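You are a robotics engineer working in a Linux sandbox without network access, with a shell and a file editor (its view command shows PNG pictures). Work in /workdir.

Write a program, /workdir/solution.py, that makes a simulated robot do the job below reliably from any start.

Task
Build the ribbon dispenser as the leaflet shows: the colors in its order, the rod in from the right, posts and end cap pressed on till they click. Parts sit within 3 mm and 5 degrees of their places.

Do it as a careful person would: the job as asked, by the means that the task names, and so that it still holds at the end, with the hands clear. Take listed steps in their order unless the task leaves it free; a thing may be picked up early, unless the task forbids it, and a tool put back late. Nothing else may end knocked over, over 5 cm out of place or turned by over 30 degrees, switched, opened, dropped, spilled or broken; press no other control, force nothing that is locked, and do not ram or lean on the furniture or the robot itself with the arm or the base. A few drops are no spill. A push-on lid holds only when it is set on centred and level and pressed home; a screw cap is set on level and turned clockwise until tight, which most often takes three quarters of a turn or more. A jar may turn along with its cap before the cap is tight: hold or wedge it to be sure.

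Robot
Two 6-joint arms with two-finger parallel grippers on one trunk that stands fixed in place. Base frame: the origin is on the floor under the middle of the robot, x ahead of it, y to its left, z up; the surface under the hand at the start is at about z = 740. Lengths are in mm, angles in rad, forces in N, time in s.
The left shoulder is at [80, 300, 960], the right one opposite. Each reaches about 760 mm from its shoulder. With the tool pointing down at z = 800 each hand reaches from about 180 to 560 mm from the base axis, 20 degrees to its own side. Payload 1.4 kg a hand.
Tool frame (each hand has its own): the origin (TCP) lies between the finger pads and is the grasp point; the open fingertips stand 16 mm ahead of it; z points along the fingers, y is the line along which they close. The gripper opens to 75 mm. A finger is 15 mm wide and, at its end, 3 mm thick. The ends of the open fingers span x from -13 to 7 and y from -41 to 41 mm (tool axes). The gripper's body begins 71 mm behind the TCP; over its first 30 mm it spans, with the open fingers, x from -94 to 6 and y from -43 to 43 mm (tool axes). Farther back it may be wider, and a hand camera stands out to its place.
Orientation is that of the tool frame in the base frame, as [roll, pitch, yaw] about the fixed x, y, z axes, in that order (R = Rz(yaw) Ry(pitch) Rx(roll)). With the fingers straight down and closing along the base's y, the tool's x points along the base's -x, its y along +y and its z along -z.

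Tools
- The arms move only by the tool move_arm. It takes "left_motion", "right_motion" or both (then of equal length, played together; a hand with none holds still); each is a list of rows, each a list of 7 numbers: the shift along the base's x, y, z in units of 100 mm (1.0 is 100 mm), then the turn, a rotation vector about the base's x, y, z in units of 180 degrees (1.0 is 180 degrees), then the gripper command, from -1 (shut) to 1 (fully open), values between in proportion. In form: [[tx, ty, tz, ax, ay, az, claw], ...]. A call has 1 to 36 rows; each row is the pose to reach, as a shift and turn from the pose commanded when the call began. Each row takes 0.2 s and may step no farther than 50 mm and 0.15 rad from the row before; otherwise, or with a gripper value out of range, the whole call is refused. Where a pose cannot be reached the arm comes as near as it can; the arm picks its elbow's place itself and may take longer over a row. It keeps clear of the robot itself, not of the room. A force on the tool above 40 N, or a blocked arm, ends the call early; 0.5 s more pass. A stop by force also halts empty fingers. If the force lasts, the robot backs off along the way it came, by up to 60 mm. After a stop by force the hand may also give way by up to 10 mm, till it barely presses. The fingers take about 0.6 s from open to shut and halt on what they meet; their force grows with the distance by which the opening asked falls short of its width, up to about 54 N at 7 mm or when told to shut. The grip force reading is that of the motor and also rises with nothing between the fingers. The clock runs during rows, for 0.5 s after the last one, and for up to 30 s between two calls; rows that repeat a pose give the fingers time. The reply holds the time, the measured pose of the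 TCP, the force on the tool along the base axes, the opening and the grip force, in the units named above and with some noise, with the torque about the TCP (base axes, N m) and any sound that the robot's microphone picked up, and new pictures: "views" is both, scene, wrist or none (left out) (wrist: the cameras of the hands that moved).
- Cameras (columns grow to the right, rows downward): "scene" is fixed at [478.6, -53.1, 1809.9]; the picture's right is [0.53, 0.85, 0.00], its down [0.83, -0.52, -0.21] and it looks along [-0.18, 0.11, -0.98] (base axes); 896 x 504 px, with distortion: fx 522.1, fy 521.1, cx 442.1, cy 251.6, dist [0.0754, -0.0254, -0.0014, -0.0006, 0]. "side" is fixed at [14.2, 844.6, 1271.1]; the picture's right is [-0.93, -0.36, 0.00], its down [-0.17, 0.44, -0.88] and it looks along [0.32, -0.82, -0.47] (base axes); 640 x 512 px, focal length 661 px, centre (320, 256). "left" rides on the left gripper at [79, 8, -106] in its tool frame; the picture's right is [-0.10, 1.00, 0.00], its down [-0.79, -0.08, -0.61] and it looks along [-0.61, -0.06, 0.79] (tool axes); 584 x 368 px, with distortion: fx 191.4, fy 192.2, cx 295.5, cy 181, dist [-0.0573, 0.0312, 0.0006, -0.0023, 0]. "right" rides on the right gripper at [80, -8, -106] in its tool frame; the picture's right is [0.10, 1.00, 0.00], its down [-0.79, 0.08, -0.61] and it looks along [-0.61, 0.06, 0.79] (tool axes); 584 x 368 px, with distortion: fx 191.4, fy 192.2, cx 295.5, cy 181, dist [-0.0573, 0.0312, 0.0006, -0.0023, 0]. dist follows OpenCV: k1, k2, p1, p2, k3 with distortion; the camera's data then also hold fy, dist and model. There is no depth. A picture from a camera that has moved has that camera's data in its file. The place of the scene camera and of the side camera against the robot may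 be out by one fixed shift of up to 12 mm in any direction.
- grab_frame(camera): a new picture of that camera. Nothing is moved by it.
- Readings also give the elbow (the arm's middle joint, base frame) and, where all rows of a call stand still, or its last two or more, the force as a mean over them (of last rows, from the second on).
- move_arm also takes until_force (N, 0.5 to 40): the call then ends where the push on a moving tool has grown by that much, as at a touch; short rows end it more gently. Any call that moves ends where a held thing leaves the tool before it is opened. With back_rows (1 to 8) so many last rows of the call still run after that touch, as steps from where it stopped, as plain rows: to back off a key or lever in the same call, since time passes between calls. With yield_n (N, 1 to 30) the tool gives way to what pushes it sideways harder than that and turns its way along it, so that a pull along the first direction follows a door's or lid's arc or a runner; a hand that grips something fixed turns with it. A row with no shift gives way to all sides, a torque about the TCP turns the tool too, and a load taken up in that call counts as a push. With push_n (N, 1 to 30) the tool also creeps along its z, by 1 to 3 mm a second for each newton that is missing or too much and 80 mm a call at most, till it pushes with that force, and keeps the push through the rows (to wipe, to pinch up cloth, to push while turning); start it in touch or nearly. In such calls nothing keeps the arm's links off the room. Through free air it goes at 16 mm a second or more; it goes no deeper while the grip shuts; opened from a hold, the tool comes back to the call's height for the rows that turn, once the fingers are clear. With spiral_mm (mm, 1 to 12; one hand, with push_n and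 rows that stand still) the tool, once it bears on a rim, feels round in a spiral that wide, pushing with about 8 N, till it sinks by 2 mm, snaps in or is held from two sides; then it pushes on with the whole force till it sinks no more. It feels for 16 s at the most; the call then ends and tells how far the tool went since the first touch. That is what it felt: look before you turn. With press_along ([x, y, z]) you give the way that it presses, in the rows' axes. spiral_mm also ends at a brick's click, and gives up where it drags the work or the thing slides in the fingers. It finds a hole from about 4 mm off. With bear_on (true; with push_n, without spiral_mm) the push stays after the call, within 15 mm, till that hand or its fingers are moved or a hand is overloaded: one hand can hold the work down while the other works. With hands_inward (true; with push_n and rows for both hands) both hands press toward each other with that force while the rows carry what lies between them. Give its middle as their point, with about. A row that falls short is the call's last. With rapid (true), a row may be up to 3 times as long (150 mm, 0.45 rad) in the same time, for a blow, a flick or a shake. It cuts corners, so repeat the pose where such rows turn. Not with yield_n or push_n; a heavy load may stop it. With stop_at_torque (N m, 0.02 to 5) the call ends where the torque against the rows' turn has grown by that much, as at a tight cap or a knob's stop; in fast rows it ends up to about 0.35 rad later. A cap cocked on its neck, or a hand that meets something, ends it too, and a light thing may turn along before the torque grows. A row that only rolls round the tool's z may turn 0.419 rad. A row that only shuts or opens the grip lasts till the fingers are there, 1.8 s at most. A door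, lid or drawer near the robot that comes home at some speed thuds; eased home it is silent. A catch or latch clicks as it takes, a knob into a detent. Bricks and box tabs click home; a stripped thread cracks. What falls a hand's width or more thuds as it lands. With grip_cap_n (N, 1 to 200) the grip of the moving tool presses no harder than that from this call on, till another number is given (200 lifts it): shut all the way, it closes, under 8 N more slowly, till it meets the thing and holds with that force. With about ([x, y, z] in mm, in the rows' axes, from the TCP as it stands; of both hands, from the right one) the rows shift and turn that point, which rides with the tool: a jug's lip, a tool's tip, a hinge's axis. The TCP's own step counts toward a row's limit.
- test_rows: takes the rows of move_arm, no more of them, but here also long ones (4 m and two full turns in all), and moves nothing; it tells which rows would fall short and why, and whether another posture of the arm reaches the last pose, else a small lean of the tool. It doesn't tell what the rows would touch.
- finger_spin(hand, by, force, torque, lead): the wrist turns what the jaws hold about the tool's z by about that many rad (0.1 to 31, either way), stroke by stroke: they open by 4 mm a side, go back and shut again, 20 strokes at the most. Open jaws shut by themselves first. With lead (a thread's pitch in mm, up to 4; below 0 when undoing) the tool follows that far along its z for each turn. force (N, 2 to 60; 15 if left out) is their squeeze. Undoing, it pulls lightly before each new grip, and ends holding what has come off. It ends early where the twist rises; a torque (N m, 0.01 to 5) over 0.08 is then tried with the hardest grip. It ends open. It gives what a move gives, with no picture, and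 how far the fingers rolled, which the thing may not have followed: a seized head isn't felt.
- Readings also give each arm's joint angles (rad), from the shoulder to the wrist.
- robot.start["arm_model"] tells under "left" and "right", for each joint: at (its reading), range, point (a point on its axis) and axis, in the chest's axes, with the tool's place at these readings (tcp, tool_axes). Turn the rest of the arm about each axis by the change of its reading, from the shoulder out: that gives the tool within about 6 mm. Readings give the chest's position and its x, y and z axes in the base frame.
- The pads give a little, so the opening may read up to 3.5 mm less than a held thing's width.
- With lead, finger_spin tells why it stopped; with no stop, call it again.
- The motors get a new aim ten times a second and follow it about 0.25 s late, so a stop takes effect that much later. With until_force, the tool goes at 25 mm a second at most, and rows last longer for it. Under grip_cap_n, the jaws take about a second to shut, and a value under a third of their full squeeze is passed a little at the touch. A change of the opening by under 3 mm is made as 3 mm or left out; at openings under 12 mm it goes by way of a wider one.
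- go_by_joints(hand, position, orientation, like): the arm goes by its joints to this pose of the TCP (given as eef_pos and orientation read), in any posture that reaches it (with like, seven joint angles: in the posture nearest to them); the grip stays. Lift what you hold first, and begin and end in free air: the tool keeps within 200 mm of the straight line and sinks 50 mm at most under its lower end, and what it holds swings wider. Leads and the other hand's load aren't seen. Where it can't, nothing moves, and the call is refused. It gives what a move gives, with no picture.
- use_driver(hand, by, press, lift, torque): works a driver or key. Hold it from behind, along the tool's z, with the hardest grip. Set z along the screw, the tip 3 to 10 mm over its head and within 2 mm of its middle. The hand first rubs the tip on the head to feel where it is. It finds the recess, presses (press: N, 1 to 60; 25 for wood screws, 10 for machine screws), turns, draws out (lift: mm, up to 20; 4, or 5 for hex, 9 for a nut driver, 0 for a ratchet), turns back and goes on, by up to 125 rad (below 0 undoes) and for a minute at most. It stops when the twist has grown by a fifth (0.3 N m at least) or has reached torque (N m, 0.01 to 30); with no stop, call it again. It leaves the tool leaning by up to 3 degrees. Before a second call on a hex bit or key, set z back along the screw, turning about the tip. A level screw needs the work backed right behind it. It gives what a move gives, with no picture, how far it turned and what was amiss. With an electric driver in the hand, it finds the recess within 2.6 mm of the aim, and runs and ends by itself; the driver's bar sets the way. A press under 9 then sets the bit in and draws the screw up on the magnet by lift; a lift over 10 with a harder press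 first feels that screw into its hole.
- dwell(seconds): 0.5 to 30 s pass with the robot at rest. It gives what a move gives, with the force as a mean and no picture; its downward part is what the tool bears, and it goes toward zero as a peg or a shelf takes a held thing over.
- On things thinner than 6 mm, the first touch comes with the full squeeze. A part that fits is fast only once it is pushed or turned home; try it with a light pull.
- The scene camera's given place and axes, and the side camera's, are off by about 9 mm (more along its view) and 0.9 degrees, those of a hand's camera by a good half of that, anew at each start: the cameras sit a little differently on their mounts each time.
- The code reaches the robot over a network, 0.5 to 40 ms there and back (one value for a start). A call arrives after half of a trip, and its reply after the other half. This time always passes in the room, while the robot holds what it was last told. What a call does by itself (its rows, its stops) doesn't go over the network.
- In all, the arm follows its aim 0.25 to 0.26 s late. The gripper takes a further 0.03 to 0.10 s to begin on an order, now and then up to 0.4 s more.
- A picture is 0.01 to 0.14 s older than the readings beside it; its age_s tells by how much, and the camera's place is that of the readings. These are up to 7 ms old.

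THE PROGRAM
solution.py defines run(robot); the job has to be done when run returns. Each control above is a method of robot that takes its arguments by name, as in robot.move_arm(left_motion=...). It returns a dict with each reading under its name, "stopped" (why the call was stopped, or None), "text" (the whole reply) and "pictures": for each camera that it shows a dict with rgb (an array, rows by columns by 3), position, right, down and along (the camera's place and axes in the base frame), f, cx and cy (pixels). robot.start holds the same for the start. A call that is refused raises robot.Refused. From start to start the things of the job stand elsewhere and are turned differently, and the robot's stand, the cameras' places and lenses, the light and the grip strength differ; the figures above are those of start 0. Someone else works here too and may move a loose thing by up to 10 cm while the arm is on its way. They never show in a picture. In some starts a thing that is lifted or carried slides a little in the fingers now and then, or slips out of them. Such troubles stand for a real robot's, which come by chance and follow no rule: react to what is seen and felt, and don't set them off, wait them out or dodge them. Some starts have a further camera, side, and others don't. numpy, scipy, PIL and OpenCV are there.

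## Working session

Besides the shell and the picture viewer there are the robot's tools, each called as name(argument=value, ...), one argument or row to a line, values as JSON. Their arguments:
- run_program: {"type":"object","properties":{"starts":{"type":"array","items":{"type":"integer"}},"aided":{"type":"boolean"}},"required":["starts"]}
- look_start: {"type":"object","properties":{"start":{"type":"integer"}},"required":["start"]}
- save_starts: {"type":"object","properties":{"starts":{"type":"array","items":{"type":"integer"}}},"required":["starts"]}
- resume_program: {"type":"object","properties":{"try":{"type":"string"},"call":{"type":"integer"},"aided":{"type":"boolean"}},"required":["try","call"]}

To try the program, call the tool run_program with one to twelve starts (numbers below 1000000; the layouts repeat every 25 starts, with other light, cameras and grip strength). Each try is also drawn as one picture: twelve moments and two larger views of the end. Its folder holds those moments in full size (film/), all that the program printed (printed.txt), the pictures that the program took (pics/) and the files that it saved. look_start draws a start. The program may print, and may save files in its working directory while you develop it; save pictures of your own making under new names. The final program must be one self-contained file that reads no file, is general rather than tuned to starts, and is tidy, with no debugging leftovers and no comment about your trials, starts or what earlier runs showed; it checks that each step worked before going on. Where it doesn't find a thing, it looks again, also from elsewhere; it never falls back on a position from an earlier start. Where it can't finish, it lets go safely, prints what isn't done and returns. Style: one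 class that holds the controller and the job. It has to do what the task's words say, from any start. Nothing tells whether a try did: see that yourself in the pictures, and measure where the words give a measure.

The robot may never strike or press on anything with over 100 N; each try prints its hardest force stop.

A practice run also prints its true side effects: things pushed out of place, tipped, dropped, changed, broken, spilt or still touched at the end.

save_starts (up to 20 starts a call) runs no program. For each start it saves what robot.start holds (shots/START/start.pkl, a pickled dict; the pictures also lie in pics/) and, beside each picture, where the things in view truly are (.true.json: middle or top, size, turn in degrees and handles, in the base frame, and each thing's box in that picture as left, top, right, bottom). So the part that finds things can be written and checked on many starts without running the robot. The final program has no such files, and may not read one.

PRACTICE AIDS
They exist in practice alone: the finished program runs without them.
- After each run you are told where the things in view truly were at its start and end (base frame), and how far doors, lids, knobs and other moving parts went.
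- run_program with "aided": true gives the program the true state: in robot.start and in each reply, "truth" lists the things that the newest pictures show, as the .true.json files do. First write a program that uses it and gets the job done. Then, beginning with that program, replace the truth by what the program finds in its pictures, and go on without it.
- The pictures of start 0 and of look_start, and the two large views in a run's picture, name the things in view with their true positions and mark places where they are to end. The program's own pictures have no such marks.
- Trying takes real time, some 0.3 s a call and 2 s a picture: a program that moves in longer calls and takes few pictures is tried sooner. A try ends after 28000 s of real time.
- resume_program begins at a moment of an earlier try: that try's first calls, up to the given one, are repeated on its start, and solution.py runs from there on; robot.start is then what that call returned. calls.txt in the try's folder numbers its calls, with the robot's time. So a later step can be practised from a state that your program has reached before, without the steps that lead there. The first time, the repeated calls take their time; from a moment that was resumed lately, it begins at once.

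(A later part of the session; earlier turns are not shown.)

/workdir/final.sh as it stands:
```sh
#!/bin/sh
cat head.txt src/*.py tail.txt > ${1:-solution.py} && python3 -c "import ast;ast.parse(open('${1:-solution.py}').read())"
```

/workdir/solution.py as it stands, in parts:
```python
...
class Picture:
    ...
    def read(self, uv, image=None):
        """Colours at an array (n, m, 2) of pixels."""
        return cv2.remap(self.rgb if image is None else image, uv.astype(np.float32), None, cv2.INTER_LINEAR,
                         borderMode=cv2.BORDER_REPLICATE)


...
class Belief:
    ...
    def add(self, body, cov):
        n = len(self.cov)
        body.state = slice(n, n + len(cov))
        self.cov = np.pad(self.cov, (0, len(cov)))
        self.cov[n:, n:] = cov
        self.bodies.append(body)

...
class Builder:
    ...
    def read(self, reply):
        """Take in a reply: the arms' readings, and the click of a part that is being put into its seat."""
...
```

```bash
cd /workdir && sed -n 1901,2240p solution.py
```

```text
        self.park(taker)
        self.look(giver, part)
        _, M, hold, width = self.meeting(giver, part, inv(part.local), round(giver.width), seat)
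        if M is None:
            return False
        self.shunned.append(M @ hold)
        self.travel(giver, M @ inv(part.local))
        self.belief.loosen(giver, sigma(2, 1))
        self.look(giver, part)
        self.travel(taker, part.pose @ hold @ STAND_OFF, width + self.PASS_SPARE)
        for back in (25, 0):
            picture = self.shoot(taker.camera)
            self.belief.see(picture, giver.fingers, self.scene(picture))
            self.study(picture, [part])
            M = part.pose @ hold
            self.glide(taker, M @ frame((0, 0, -back)), 6, back > 0)
        opening = taker.opening
        if self.home_in(taker, M, 2.5) and self.clasp(taker, part, M, hold, width):
            giver.held, part.stray, opening = None, True, giver.width + self.PICK_SPARE
        empty = taker if giver.held else giver
        self.grip(empty, opening)
        self.glide(empty, empty.pose @ STAND_OFF, 5, False)
        self.look(empty, part)
        self.park(empty)
        self.confused = False
        if giver.held:
            raise Halt(f"the other hand did not get hold of the {part.name}")
        return True

    def settle(self, part, seat):
        """Expect a part in its seat."""
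        self.belief.put(part, part.nearest(self.base.pose @ seat.local, part.pose), self.base)
        self.belief.loosen(part, part.play(*seat.rattle, self.base.pose @ seat.local))

    def let_go(self, arm, spare, pose=None, seat=None):
        """Open the fingers by `spare` and rise from the part, which is left at about `pose`, or in a seat."""
        part, opening, arm.held, arm.seat = arm.held, arm.width + spare, None, None
        if part:
            part.stray = False
        if seat and seat.drop:
            self.grip(arm, arm.width + 3.5)
        if seat:
            self.settle(part, seat)
        elif part:
            self.belief.put(part, part.pose if pose is None else pose)
            self.belief.loosen(part, part.play((3, 3, 0.05), (0.01, 0.01, 2)) if part is self.base else part.play((3, 3, 0.3), (1, 1, 5)))
        self.grip(arm, opening)
        if arm.load.any():
            self.relax(arm)
        self.rise(arm)

    def carry(self, arm, planned, goal):
        """The tool's frame that puts the held part at `goal`, as near to the frame `planned` as the part's symmetry allows."""
        part = arm.held
        return part.nearest(goal, planned @ part.local) @ inv(part.local)

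    def set_down(self, arm, M, rest, topples=False):
        """Leave the held part in the frame `rest`, with the tool at about M. There it stays, unless it `topples`."""
        part = arm.held
        self.travel(arm, M)
        self.look(arm, part)
        floor = apply(rest, part.points)[:, 2].min()
        M = shifted(M, EZ * (floor - apply(M @ part.local, part.points)[:, 2].min()))
        near = shifted(M, 4 * EZ)
        self.follow(arm, self.line(arm, near, 10) + self.line(arm, shifted(M, -1.5 * EZ), 2, near), False)
        lying = part.nearest(rest, part.pose)
        self.let_go(arm, self.PICK_SPARE, frame(np.r_[part.place[:2], lying[2, 3]], lying[:3, :3]))
        part.sure, part.stray = False, topples
        if not topples:
            self.look(arm, part)

    def put_aside(self, arm):
        """Leave the held part in an open place: in one of its stances or, if need be, at a slant from which it topples into one."""
        part = arm.held
        self.rise(arm)
        slants = [frame(R=TOOL_DOWN) @ turned(EX, side) @ turned(EY, lean) @ part.local for side in (-25, 25) for lean in (-30, 0, 30)]
        slants = [part.grounded(frame(R=M[:3, :3])) for M in slants]
        for stances, room, reach in ((part.steady, 0, 520), (slants, 60, 490), (slants, 40, 520), (slants, 0, 560)):
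            rests = self.rests(part, stances, room, reach)
            cost, k, M = self.delivery(arm, shifted(rests, 3 * EZ)[:, None], self.PICK_SPARE)
            if np.isfinite(cost):
                return self.set_down(arm, M, rests[k], stances is slants)
        raise Halt(f"there is no room to put the {part.name} down")

    def delivery(self, arm, courses, spare, push=None):
        """Of some courses of frames for the held part, the one that the hand follows best: its cost, its number and the tool's last frame."""
        if not len(courses):
            return np.inf, None, None
        part, ground, width = arm.held, self.ground(), round(arm.width)
        tools = np.array(courses)[:, :, None] @ part.turns @ inv(part.local)
        cost = ground.costs(arm, tools.reshape(-1, 4, 4), width, min(width + spare, 75), push).reshape(tools.shape[:3]).mean(1)
        k, turn = np.unravel_index(cost.argmin(), cost.shape)
        return cost.min(), k, tools[k, -1, turn]

    def rests(self, part, stances, room=0, reach=np.inf):
        """Some frames in which a part can be left, with `room` and in `reach` of a shoulder, clear of the base and the rod's way in."""
        ground = self.ground(part)
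        spots = np.c_[self.random.triangular(0, 80, 360, 900) + self.edge, self.random.normal((part.place + self.base.place)[1] / 2, 180, 900)]
        spots = spots[(np.abs(spots[:, 1]) < 600) & (np.hypot(spots[:, 0] - 60, np.abs(spots[:, 1]) - 300) < reach)]
        frames = np.array([flat((*spot, 0), self.random.uniform(0, 2 * np.pi)) @ stance for spot in spots for stance in stances])
        points = apply_all(frames, part.points)
        x, y = np.abs(apply(inv(self.base.pose), points)[..., :2] - (0, SLOT_Y)).transpose(2, 0, 1)
        free = self.on_bench(points) & ((y > 45) | self.seated(self.cap)) & ((x > BASE_HALF[0] + 25) | (y > BASE_HALF[1] + SLOT_Y + 20))
        return ground.rests(part, frames[free.all(1) & (ground.space(frames[:, :2, 3]) >= room) & (frames[:, 0, 3] >= self.edge + room)])[:160]

    def course(self, seat):
        """The frames that a part passes with the hand on it, from before its first gate to where it is let go."""
        return [self.base.pose @ seat.before(left) for left in ([seat.drop] if seat.way[2] else np.linspace(seat.gates[0] + 25, 0, 3))]

    def thrust(self, seat):
        """The direction in which a part is pressed into its seat, if it is."""
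        return self.base.pose[:3, :3] @ seat.way if seat.clicks else None

    def plan(self, part, seat):
        """The next move that brings a part to its seat, by as few and as easy regrips as can be.

        Gives the hand, its frame in the part's, the width held, the tool's frame at the end, and where the part rests then, if it does.
        The tool's frame is None if the part is to be passed to the other hand. Gives None if no hand can take the part.
        """
        ground, course = self.ground(part), self.course(seat)

        def table(poses, spare, push=None):
            return (np.array(column) for column in zip(*(ground.holds(arm, part, poses, spare, push) for arm in self.arms)))

        engaged = self.engaged(part, seat)
        take, take_turn = map(np.array, zip(*(table([shifted(part.pose, lift * EZ)], spare) for lift, spare in (
            (0, self.PICK_SPARE), (0, self.FREE_SPARE), (2 * part.stray, self.FREE_SPARE)))))
        take += np.array([0, 2, 5])[:, None, None]
        take, take_turn = take.min(0) + part.demerits + self.random.uniform(0, 0.1, take.shape[1:]), take.argmin(0).choose(take_turn)
        fit, fit_turn = table(course[-1:] if engaged else course, self.FREE_SPARE, self.thrust(seat))
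        fit[[arm.name not in seat.arms for arm in self.arms]] = np.inf
        a, j = np.unravel_index(np.argmin(take + fit), take.shape)
        best, end, rest = (take + fit)[a, j], course[-1] @ part.turns[fit_turn[a, j]] @ part.grips[j], None
        rests = self.rests(part, part.steady) if best > 6.5 and not engaged else ()
        if len(rests):
            cost, turn = (np.array(column) for column in zip(*(table([pose], self.PICK_SPARE) for pose in rests)))
            askew = cost[:, :, None] + part.askew
            detour = sum(np.linalg.norm(rests[:, :3, 3] - end[:3, 3], axis=1) for end in (part.pose, course[-1])) / 400
            leave = askew.min(3) + (np.where(np.abs(rests[:, 2, 2]) > 0.9, 2.3, 3.8) + detour)[:, None, None]
            again = cost + part.demerits
            onward = (again + fit).min((1, 2))
            hops = np.array([(row + leave).min((1, 2)) for row in again])
            for _ in range(2):
                onward = np.minimum(onward, (hops + onward).min(1))
            total = take + leave + onward[:, None, None]
            if total.min() < best:
                k, a, j = np.unravel_index(total.argmin(), total.shape)
                i = askew[k, a, j].argmin()
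                best, end, rest = total.min(), rests[k] @ part.turns[turn[k, a, i]] @ part.grips[i], rests[k]
        if np.isinf(best):
            (a, j), end = np.unravel_index(take.argmin(), take.shape), None
        if np.isinf(best) or part.stray and rest is not None:
            for b, i in zip(*np.unravel_index(np.argsort(take, None)[:12], take.shape)):
                if take[b, i] + 5 < best:
                    hold = part.turns[take_turn[b, i]] @ part.grips[i]
                    if (cost := take[b, i] + self.meeting(self.arms[b], part, hold, part.widths[i], seat)[0]) < best:
                        a, j, best, end, rest = b, i, cost, None, None
        if np.isfinite(take[a, j]):
            return self.arms[a], part.turns[take_turn[a, j]] @ part.grips[j], part.widths[j], end, rest

    def sweep(self, part, length=50):
        """Push a part toward a more open place with the shut fingertips."""
        ground, whole, hand, options = self.ground(part), self.ground(), hand_points(0, 0), []
        points = apply(part.pose, part.points) - part.place
        axes = np.array([frame(R=hand_axes(*angles)) @ frame((0, 0, -15)) for angles in grid(range(0, 360, 30), (0, 25, 45)) * DEG])
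        for way in (rot(EZ * bearing * DEG) @ EX for bearing in range(0, 360, 15)):
            track = points[np.abs(points @ np.cross(EZ, way)) < 8]
            rim = track[track @ way < np.min(track @ way) + 8]
            tools = np.array([shifted(axes, part.place + (np.min(rim @ way) + t) * way) for t in spaced(-12, length, 8)])
            tools = shifted(tools, (0.3 - np.min([ground.clearance(frames, *hand, TIGHT) for frames in tools], 0))[:, None] * EZ)
            tips = apply_all(tools[0], hand[0])[..., 2].min(1) - part.place[2]
            fit = (tips < rim[:, 2].max() - 2) & (whole.clearance(tools[0], *hand, TIGHT) > -1)
            poses = np.array([shifted(part.pose, t * way) for t in spaced(10, length, 10)])
            own, below = ground.under(poses, part.points, -1)
            ease = min(ground.holds(arm, part, poses[-1:], self.PICK_SPARE)[0].min() for arm in self.arms)
            first = np.clip(below - own, 0, 12).max(1).mean() + min(ease, 8) + np.linalg.norm(poses[-1, :3, 3] - self.base.place) / 30
            for arm in self.arms if self.on_bench(poses[-1, :3, 3]) and fit.any() else ():
                cost = first + sum(ground.costs(arm, tools[k, fit], 0, 0, steep=0.5) for k in (0, -1)) / 2
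                options.append((cost.min() + self.random.uniform(), arm, *tools[:, fit][[0, -1], cost.argmin()], poses[-1]))
        cost, arm, begin, end, pose = min(options, key=lambda option: option[0], default=[np.inf] * 5)
        if np.isinf(cost):
            raise Halt(f"no hand can get at the {part.name}")
        self.shunned.append(begin)
        self.park(self.other(arm))
        self.travel(arm, begin, 0)
        planned = part.place
        self.look(arm, part)
        begin, end = (shifted(M, part.place - planned) for M in (begin, end))
        self.glide(arm, begin, 5, False)
        self.home_in(arm, begin, (4, 4, 1.2))
        self.belief.put(part, pose)
        part.sure = False
        self.glide(arm, end, 4, False)
        self.glide(arm, shifted(end, 0.1 * (begin - end)[:3, 3]), 4, False)

    def prepare(self, part, seat):
        """Put a part where a hand can take it in a grip that suits its seat. Gives the plan for that last move."""
        for _ in range(6):
            self.locate(part)
            if move := self.plan(part, seat):
                arm, hold, width, end, rest = move
                if rest is None:
                    return arm, hold, width, end
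                self.take(arm, part, hold, width)
                self.rise(arm)
                self.set_down(arm, end, rest)
            elif part.stray:
                self.sweep(part)
            else:
                part.sure, part.stray = False, True
        raise Halt(f"the {part.name} could not be laid ready")

    def watch(self, arm, seat, path):
        """Post the other hand where its camera sees the held part from the side, at the mouth of a seat, while `arm` goes along a path.

        Gives that hand, or None.
        """
        other, part = self.other(arm), arm.held
        if other.held:
            return None
        ahead = (part.points @ part.pose[:3, :3].T) @ self.base.pose[:3, :3] @ seat.way
        points = apply(part.pose, part.points[ahead > max(ahead.max() - 60, 0.3 * ahead.max())])
        M = self.vantage(other, points, (140, 330), part, arm.pose[:3, ::2].T, path)[1]
        if M is not None:
            self.travel(other, M, 75)
            return other

    def offset(self, part, seat):
        """How far a part's leading end is from home along the seat's way, and how far off that line (base axes)."""
        home = self.base.pose @ seat.before(0)
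        tip = seat.way * np.max(part.points @ seat.way)
        off = apply(inv(home), apply(part.pose @ inv(part.nearest(home, part.pose)) @ home, tip)) - tip
        return -off @ seat.way, off - seat.way * (off @ seat.way)

    def engaged(self, part, seat):
        """Whether a part is on its way into a seat, past the first gate."""
        left, aside = self.offset(part, seat)
        return -5 < left < seat.gates[0] - 3 and np.linalg.norm(aside) < 6 and self.misfit(part, seat)[1] < 12

    def misfit(self, part, seat):
        """How far a part is from a seat, in mm and degrees."""
        off = gap(part.nearest(self.base.pose @ seat.local, part.pose), part.pose)
        return np.linalg.norm(off[:3]), np.linalg.norm(off[3:]) / DEG

    def insert(self, arm, seat, planned):
        """Lead the held part through the gates of its seat, trying again a little shifted and turned wherever it bears on a rim.

        If there is a doubt about how it is held, the other hand's camera watches it at the first gate.
        """
        part, arm.seat, eyes = arm.held, seat, [arm]
        doubtful, watched, hold = part is self.rod or part.stray, False, part.local

        def aim(*where):
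            return self.carry(arm, planned, self.base.pose @ seat.before(*where))

        def look():
            self.belief.loosen(self.base, self.base.play((0.5, 0.5, 0), (0, 0, 0.2)))
            self.belief.loosen(part, part.play((1, 0.1, 1), (0.3, 1, 0.3), arm.pose))
            for eye in eyes:
                self.look(eye, self.base, part)
            slid = gap(hold, part.nearest(part.local, hold))
            if np.linalg.norm(slid[:3]) > 15 or np.linalg.norm(slid[3:]) > 8 * DEG:
                part.stray = True
                raise Halt(f"the {part.name} has slid in the fingers")

        for gate in [gate for gate in seat.gates if gate < self.offset(part, seat)[0] + 3]:
            first, drift, halt = gate == seat.gates[0], np.zeros(3), gate + seat.halt
            for attempt in range(12):
                aside = rot(seat.way * attempt * 2.4) @ np.roll(seat.way, 1) * seat.search * np.sqrt(max(attempt - 2, 0))
                twist = 0.6 * (-1) ** attempt * np.sqrt(attempt) / np.abs(part.points).max()
                if first and doubtful and not watched:
                    self.glide(arm, aim(halt + 12), 8, False)
                    watcher = self.watch(arm, seat, [arm.readings_for(aim(left)) for left in (halt + 15, gate - 10)])
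                    eyes, watched = [arm] + [watcher] * bool(watcher), True
                    look()
                    halt = gate + seat.halt
                if attempt or first:
                    self.glide(arm, aim(halt, aside), 5, not attempt and not watched)
                    if first and attempt in (0, 1, 2, 4, 8):
                        look()
                    for _ in range(2):
                        if np.linalg.norm(self.offset(part, seat)[1] - aside) > 1.2:
                            self.glide(arm, aim(halt - 1, aside), 4, False)
                before, past = aim(halt - 2, aside - drift), aim(max(gate - seat.probe - attempt / 2, seat.drop), aside - drift, twist)
                self.follow(arm, self.line(arm, before, 8) + self.line(arm, past, 2.5, before), False)
                left, off = self.offset(part, seat)
                bearing = -self.base.pose[:3, :3] @ seat.way @ self.reply[arm.name + "_contact_force"]
                if seat.part or left < gate - seat.probe + (2.5 if bearing > 1.5 else 4.5):
                    break
                if left > gate + 10 and (watched or not first):
                    raise Halt(f"the {part.name} is caught on its way in")
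                drift, halt = np.clip(drift + 0.5 * (off - aside), -3, 3), max(gate, left) + seat.halt
                doubtful |= attempt > 0 or left > gate + 3
            else:
                raise Halt(f"the {part.name} does not find its way in")
            if len(eyes) > 1:
                if part is self.rod and attempt > 2:
                    look()
                self.park(eyes.pop())
        self.glide(arm, aim(seat.drop or -1.5), 5, False)
        if seat.drop:
            self.home_in(arm, aim(seat.drop), (1.5, 0.8, 3))
        elif not seat.clicks and self.offset(part, seat)[0] > (2 + 0.025 * np.abs(part.points).max() if seat.way[2] else 7):
            part.stray = True
            raise Halt(f"the {part.name} jams short of its seat")


    def press(self, arm, seat):
        """Press the held part home with growing force until it clicks; the other hand holds against it if it holds the rod."""
        way, other = self.thrust(seat), self.other(arm)

        def push(force):
            self.push({arm: way * force} | ({other: -way * (force + 1.5)} if other.held else {}))

        for force in range(4, 33, 4):
            push(force)
            if seat.part:
                break
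            if self.offset(arm.held, seat)[0] > 5.5:
                raise Halt(f"the {seat.name} bears on its rim")
        push(0)
        seat.presses += 1

    def try_release(self, arm):
        """Open the fingers and shut them again: a part that its seat does not bear is then missed between them."""
        self.grip(arm, arm.width + self.FREE_SPARE)
        self.grip(arm, 0)

    # ------------------------------------------------------------ the job

    def site(self):
        """Where the base is to stand: facing the robot, near both arms, with room to be turned."""
        spots = grid(np.arange(self.edge + 65, 620, 4), np.arange(-160, 240, 4))
        cramp = np.maximum(np.hypot(*BASE_HALF) + 14 - self.ground(self.base).space(spots), 0)
        return flat((*spots[np.argmin(np.linalg.norm(spots - (390, 10), axis=1) + 12 * cramp)], TABLE), -np.pi / 2)

    def place_base(self):
        """Slide the base to its site, then turn it there, with new grips as the arms' reach asks for them."""
        for _ in range(6):
            self.locate(self.base)
```

```bash
cd /workdir && sed -n 2241,2530p solution.py
```

```text
            site, now = self.site(), self.base.pose
            shift, turn = site[:3, 3] - now[:3, 3], wrap(yaw_of(site) - yaw_of(now))
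            if np.linalg.norm(shift) < 25 and abs(turn) < 7 * DEG:
                return
            slide = [shifted(now, t * shift) for t in spaced(0, 1, 20 / np.linalg.norm(shift))[1:]] if np.linalg.norm(shift) > 10 else []
            swing = [(slide or [now])[-1] @ turned(EZ, angle) for angle in spaced(0, turn / DEG, 12)[1:]]
            ground, options = self.ground(self.base), []
            for arm in self.arms:
                costs = np.array([ground.costs(arm, pose @ self.base.grips, 35, 39) for pose in [now] + slide + swing])
                for hold, cost in zip(self.base.grips, costs.T):
                    steps = int(np.cumprod(np.isfinite(cost)).sum())
                    if steps > 1:
                        options.append((cost[:steps].mean() + cost[0] - steps, steps - 1, arm, hold))
            if not options:
                raise Halt("no hand can move the base")
            _, steps, arm, hold = min(options, key=lambda option: option[0])
            self.take(arm, self.base, hold, 35, 4)
            for poses in (slide[:steps], swing[:max(steps - len(slide), 0)]):
                self.drag(arm, [pose @ hold for pose in poses])
            self.leave_base(arm)
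            self.look(arm, self.base)
        raise Halt("the base could not be brought to face the robot")

    def drag(self, arm, frames):
        """Move a hand that holds the base through the frames, with the pull that the base's friction is felt to take."""
        last = arm.pose
        for M in frames + frames[-1:]:
            self.play({arm: self.lead(arm, self.line(arm, M, 10, last))})
            arm.load = -np.r_[self.reply[arm.name + "_contact_force"], self.reply[arm.name + "_torque"]] * (1, 1, 0, 0, 0, 1)
            last = M
            if np.linalg.norm(arm.load[:3]) > 22:
                raise Halt("the base sticks")
        if frames:
            self.relax(arm)

    def leave_base(self, arm):
        self.let_go(arm, 4, flat((*self.base.place[:2], TABLE), yaw_of(self.base.pose)))

    def lay_out(self):
        """The seats of the parts, in the leaflet's order."""
        self.seats = (
            [Seat("divider", self.dividers, (x, SLOT_Y, SLOT_FLOOR + DIVIDER_HALF[2]), (0.3, 0.5), -EZ, [BASE_TOP - SLOT_FLOOR]) for x in SLOT_X]
            + [Seat(colour + " spool", [self.spools[colour]], (x, SLOT_Y, REST_Z), ((2, 0.4, 0.3), 1), -EZ, [47], drop=9.5)
               for colour, x in zip(self.order, BAY_X)]
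            + [Seat("rod", [self.rod], (-1, SLOT_Y, REST_Z), ((3, 0.4, 0.2), 0.15), -EX, list(SLOT_X[::-1] + ROD_HALF + 1), 1.5, arms=["right"]),
               Seat("end cap", [self.cap], (-102, SLOT_Y, REST_Z), ((1.5, 0.5, 0.4), 0.5), EX, [14], 0.7, clicks=True, arms=["left"])]
            + [Seat("post", self.posts, (x, PEG_Y, BASE_TOP + POST_HALF), ((0.2, 0.2, 0.8), 0.5), -EZ, [PEG_TOP - BASE_TOP], clicks=True)
               for x in PEG_X]
            + [Seat("bar", [self.bar], (0, PEG_Y, BASE_TOP + POST_HALF + POST_SHOULDER + BAR_HALF[2]), (0.5, 0.5), -EZ, [10])])

    def seat_of(self, part):
        return next(seat for seat in self.seats if part in seat.parts)

    def vacant(self):
        """The first seat that is still empty, or None."""
        return next((seat for seat in self.seats if not seat.part), None)

    def hold_rod(self):
        """Hold the rod by its head, lightly pushed home."""
        arm, seat = self.right, self.seat_of(self.rod)
        way = self.base.pose[:3, :3] @ seat.way
        cost, turn = self.ground(self.rod).holds(arm, self.rod, [self.rod.pose], self.FREE_SPARE + 4, way)
        j = np.argmin(cost + 99 * self.rod.demerits)
        if np.isinf(cost[j]):
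            raise Halt("the rod's head is out of reach")
        self.take(arm, self.rod, self.rod.turns[turn[j]] @ self.rod.grips[j], 2 * HEAD_R, self.FREE_SPARE + 4)
        arm.seat = seat
        self.push({arm: 3 * way})

    def leave_rod(self, force):
        """Push the rod's head toward the last divider and let go of it there. Too much force would leave that divider leaning."""
        arm = self.right
        for share in (1, 0.35):
            self.push({arm: share * force * self.base.pose[:3, :3] @ arm.seat.way})
        self.let_go(arm, self.FREE_SPARE, seat=arm.seat)

    def regrip(self, arm, seat):
        """The hand that is to put a held part into its seat, and its frame there; the part changes hands if it has to."""
        part = arm.held
        self.rise(arm)
        for hand in (arm, self.other(arm)):
            if hand is arm or self.hand_over(arm, seat):
                cost, _, planned = self.delivery(hand, [self.course(seat)], self.FREE_SPARE, self.thrust(seat))
                if cost < 6 + 6 * (hand is not arm) and hand.name in seat.arms:
                    return hand, planned
        self.put_aside(part.parent)
        raise Halt(f"the {part.name} was held awkwardly")

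    def fit(self, seat):
        """Bring a part to its seat, put it in, and see that it sits. The rod waits if it has knocked a part out of an earlier seat."""
        for part in self.parts:
            if part is self.base or part.stray:
                self.locate(part)
        if self.rod in seat.parts and self.rod.stray and self.rod.parent not in self.arms:
            self.inspect()
        if seat is not self.vacant():
            return
        arm, planned, engaged = next((arm for arm in self.arms if arm.held in seat.parts), None), None, False
        if arm is None:
            spare = [part for part in seat.parts if not self.seated(part)]
            part = min(spare, key=lambda part: (part.lost, np.linalg.norm(part.place - apply(self.base.pose, seat.local[:3, 3]))))
            arm, hold, width, planned = self.prepare(part, seat)
            engaged = self.engaged(part, seat)
            self.take(arm, part, hold, width, self.FREE_SPARE if engaged else self.PICK_SPARE)
        part = arm.held
        if planned is None:
            arm, planned = self.regrip(arm, seat)
        if not engaged:
            on_base = inv(self.base.pose) @ planned
            self.rise(arm)
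            self.travel(arm, self.carry(arm, planned, self.course(seat)[0]))
            self.look(arm, self.base, part)
            if np.linalg.norm((self.base.pose @ on_base - planned)[:3, 3]) > 20:
                raise Halt("the base has been moved")
            if not seat.way[2]:
                self.glide(arm, self.carry(arm, planned, self.course(seat)[0]), 10)
        if part is self.cap:
            self.hold_rod()
        self.insert(arm, seat, planned)
        if seat.clicks:
            self.press(arm, seat)
        if part is self.rod:
            self.try_release(arm)
        self.let_go(arm, self.FREE_SPARE, seat=seat)
        if part is self.cap:
            self.leave_rod(4.5)
        if not seat.part and part is not self.rod:
            self.study(self.shoot(arm.camera), [self.base, part])
            self.locate(part)
            shift, turn = self.misfit(part, seat)
            if shift > 2.5 + np.max(seat.rattle[0]) or turn > 6 or seat.clicks and (seat.presses < 3 or shift > 2):
                raise Halt(f"the {part.name} does not sit right")
        seat.part = part

    def inspect(self):
        """Look at the dispenser from both sides. A seat counts as empty again if the pictures speak against its part."""
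        self.locate(self.base)
        evidence = {seat: 0.0 for seat in self.seats if seat.part}
        for seat in evidence:
            self.belief.loosen(seat.part, seat.part.play(*seat.rattle, self.base.pose @ seat.local))
        for arm in self.arms:
            if picture := self.view(apply(self.base.pose, (-50 * arm.side, SLOT_Y, 82)), [arm]):
                self.study(picture, [self.base] + [seat.part for seat in evidence])
                for seat in evidence:
                    share, count = self.belief.see(picture, [seat.part], self.scene(picture), np.inf)
                    evidence[seat] += self.merit(picture, seat.part, share + 0.1, count)
        for seat in evidence:
            if evidence[seat] < -15 and seat.part not in self.posts:
                seat.part.lost, seat.part.sure, seat.part.stray = True, False, True
                seat.part = None

    def play_taken(self, seat):
        """How far a part sits to the right of its seat's middle."""
        return apply(inv(self.base.pose), seat.part.place)[0] - seat.local[0, 3]

    def centre(self, seat):
        """Ease a spool to the middle of its bay: the fingertips feel for the dividers' tops, then close just short of holding it."""
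        part, width, across, options = seat.part, 2 * SPOOL_HALF, self.base.pose[:3, 0], []
        ground, halfway = self.ground(*self.spools.values()), shifted(part.pose, 1.2 * EZ - across * self.play_taken(seat) / 2)
        for arm in self.arms:
            cost, turn = ground.holds(arm, part, [halfway], self.FREE_SPARE)
            cost[part.widths != width] = np.inf
            j = cost.argmin()
            options.append((cost[j], arm, inv(part.pose) @ halfway @ part.turns[turn[j]] @ part.grips[j]))
        cost, arm, hold = min(options, key=lambda option: option[0])
        if np.isinf(cost):
            raise Halt(f"the {part.name} is out of reach")
        M = self.reach(arm, part, hold, width, self.FREE_SPARE)
        self.glide(arm, shifted(M, -6 * EZ), 2, False)
        aside = across @ (M[:3, 3] - apply(self.base.pose, seat.local[:3, 3])) + 0.2 * self.play_taken(seat)
        M = shifted(M, EZ * (arm.place[2] + 1.8 - M[2, 3]) - aside * across)
        self.glide(arm, M, 1, False)
        self.home_in(arm, M, (2.5, 0.7, 1.0))
        self.grip(arm, width + 1)
        self.settle(part, seat)
        self.let_go(arm, self.FREE_SPARE)

    def push_rod_home(self):
        self.hold_rod()
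        self.leave_rod(6.5)

    def recover(self, patience):
        """After a mishap: get the hands into free air. They put down what they hold once it has seen more mishaps than `patience`."""
        if any(arm.held for arm in self.arms):
            self.call("dwell", seconds=0.5)
        for arm in filter(self.emptied, self.arms):
            part, seat, arm.held, arm.seat = arm.held, arm.seat, None, None
            if seat and seat.part:
                self.settle(part, seat)
            else:
                self.belief.put(part, part.pose)
                part.lost, part.sure, part.stray = True, False, not part.level
        for arm in self.arms:
            part, seat = arm.held, arm.seat
            if seat or arm.load.any():
                self.relax(arm)
            if part is self.base:
                self.leave_base(arm)
            elif seat and seat.part:
                self.let_go(arm, self.FREE_SPARE, seat=seat)
            elif seat:
                out = max(seat.gates[0] + 15 - self.offset(part, seat)[0], 5) * self.base.pose[:3, :3] @ -seat.way
                self.glide(arm, shifted(arm.pose, out), 8, False)
                arm.seat = None
            if arm.astray:
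                self.glide(arm, shifted(self.above(arm, arm.pose, self.ground()), 15 * EZ), 10, False)
                self.jump(arm, arm.q)
        for arm in self.arms:
            arm.mishaps += 1
            if arm.held and (arm.mishaps > patience or self.confused):
                arm.mishaps = 0
                self.put_aside(arm)
        if self.confused and self.seats:
            self.calibrate()

    def attempt(self, step, *arguments, tries=10):
        """Do a step, trying again after each mishap; a fit that breaks down numerically counts as one."""
        for _ in range(tries):
            try:
                self.recover(2 if step == self.fit else 0)
                return step(*arguments)
            except (Halt, ValueError, cv2.error) as mishap:
                trouble = str(mishap)
        raise Halt(trouble)

    def build(self):
        for arm in self.arms:
            self.attempt(self.jump, arm, arm.readings_for(self.parking(arm)))
        self.attempt(self.survey)
        self.lay_out()
        self.assemble()

    def assemble(self):
        """Fill the seats in their order. The posts are stood up before the rod is taken, or they might roll away."""
        if not any(seat.part for seat in self.seats):
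            self.attempt(self.place_base)
        for seat in itertools.islice(iter(self.vacant, None), 2 * len(self.seats)):
            if self.rod in seat.parts:
                for post, peg in zip(self.posts, self.seats[-3:-1]):
                    self.attempt(self.prepare, post, peg)
            self.attempt(self.fit, seat)
        self.tidy()

    def tidy(self):
        """Put back what has come off. The spools and the rod have play along the rod: bring each near the middle of its place."""
        for _ in range(3):
            self.attempt(self.inspect)
            empty = [seat for seat in self.seats if not seat.part]
            for seat in empty:
                if seat.parts not in ([self.cap], [self.bar]):
                    raise Halt(f"the {seat.name} has come out of its seat")
                self.attempt(self.fit, seat)
            loose = [seat for seat in self.seats if seat.drop and abs(self.play_taken(seat)) > 1.75]
            for seat in loose:
                with contextlib.suppress(Halt):
                    self.attempt(self.centre, seat, tries=2)
            if not empty + loose:
                break
        if self.play_taken(self.seat_of(self.cap)) > 1.3:
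            with contextlib.suppress(Halt):
                self.attempt(self.push_rod_home, tries=2)

    def withdraw(self):
        """Leave the hands empty and clear of everything. A part that cannot be put aside is let go just above what is under it."""
        for arm in self.arms:
            for _ in range(2):
                try:
                    self.attempt(self.park, arm, tries=3)
                    break
                except Halt:
                    with contextlib.suppress(Halt):
                        self.glide(arm, shifted(arm.pose, -EZ * (self.headroom(arm, [arm.pose], self.ground())[0] + 14)), 5, False)
                        self.let_go(arm, self.PICK_SPARE)

    def run(self):
        """Do the job, and tell what is not done."""
        try:
            self.build()
        except Halt as trouble:
            print(f"Stopped, because {trouble}.")
            if any(seat.part for seat in self.seats):
                with contextlib.suppress(Halt):
                    self.attempt(self.inspect, tries=2)
        self.withdraw()
        undone = [seat.name for seat in self.seats if not seat.part or np.any(np.greater(self.misfit(seat.part, seat), (4, 12)))]
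        print("Not done: " + (", ".join(undone) or "anything") if undone or not self.seats else "The dispenser is built.")


def run(robot):
    Builder(robot).run()
```

```bash
cd /workdir && ls src && python3 - <<'E'
import glob
for f in glob.glob('src/*.py'):
    s=open(f).read(); t=s
    t=t.replace('jams short of its seat")\n\n\n    def press','jams short of its seat")\n\n    def press')
    t=t.replace('or "anything")','or "the whole job")')
    if t!=s: open(f,'w').write(t); print('changed',f)
E
./final.sh && diff -r src src_046; awk 'length>145' solution.py; grep -n -i -E "open\(|imwrite|pickle|truth|debug|TODO|start [0-9]|print\(" solution.py; cp solution.py final_049.py; cp -r src src_049
python3 - <<'E'
import ast,re
s=open('/workdir/solution.py').read()
t=ast.parse(s)
names=set()
for n in ast.walk(t):
    if isinstance(n,(ast.FunctionDef,ast.ClassDef)): names.add(n.name)
for n in t.body:
    if isinstance(n,ast.Assign):
        for x in ast.walk(n.targets[0]):
            if isinstance(x,ast.Name): names.add(x.id)
print('unused:',[n for n in names if len(re.findall(r'\b'+n+r'\b',s))<2])
E
```

```text
a_geo.py
b_arm.py
b_shapes.py
c_view.py
c_wfind.py
c_wparts.py
d_belief.py
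d_ground.py
e_control.py
f_job.py
changed src/f_job.py
diff -r src/f_job.py src_046/f_job.py
320c320
<         print("Not done: " + (", ".join(undone) or "the whole job") if undone or not self.seats else "The dispenser is built.")
---
>         print("Not done: " + (", ".join(undone) or "anything") if undone or not self.seats else "The dispenser is built.")
2520:            print(f"Stopped, because {trouble}.")
2526:        print("Not done: " + (", ".join(undone) or "the whole job") if undone or not self.seats else "The dispenser is built.")
unused: []
```

```bash
cd /workdir && tail -4 src/e_control.py | cat -A | cut -c1-100; head -4 src/f_job.py | cat -A | cut -c1-100
python3 - <<'E'
p='/workdir/src/e_control.py'
s=open(p).read().rstrip('\n')+'\n'
open(p,'w').write(s)
p='/workdir/src/f_job.py'
s='\n'+open(p).read().lstrip('\n')
open(p,'w').write(s)
E
./final.sh; grep -n -B3 "def press" solution.py; cp solution.py final_049.py; rm -r src_049; cp -r src src_049; python3 -c "import solution"
```

```text
        elif not seat.clicks and self.offset(part, seat)[0] > (2 + 0.025 * np.abs(part.points).max()
            part.stray = True$
            raise Halt(f"the {part.name} jams short of its seat")$
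$
$
    def press(self, arm, seat):$
        """Press the held part home with growing force until it clicks; the other hand holds against
        way, other = self.thrust(seat), self.other(arm)$
2204-            part.stray = True
2205-            raise Halt(f"the {part.name} jams short of its seat")
2206-
2207:    def press(self, arm, seat):
```

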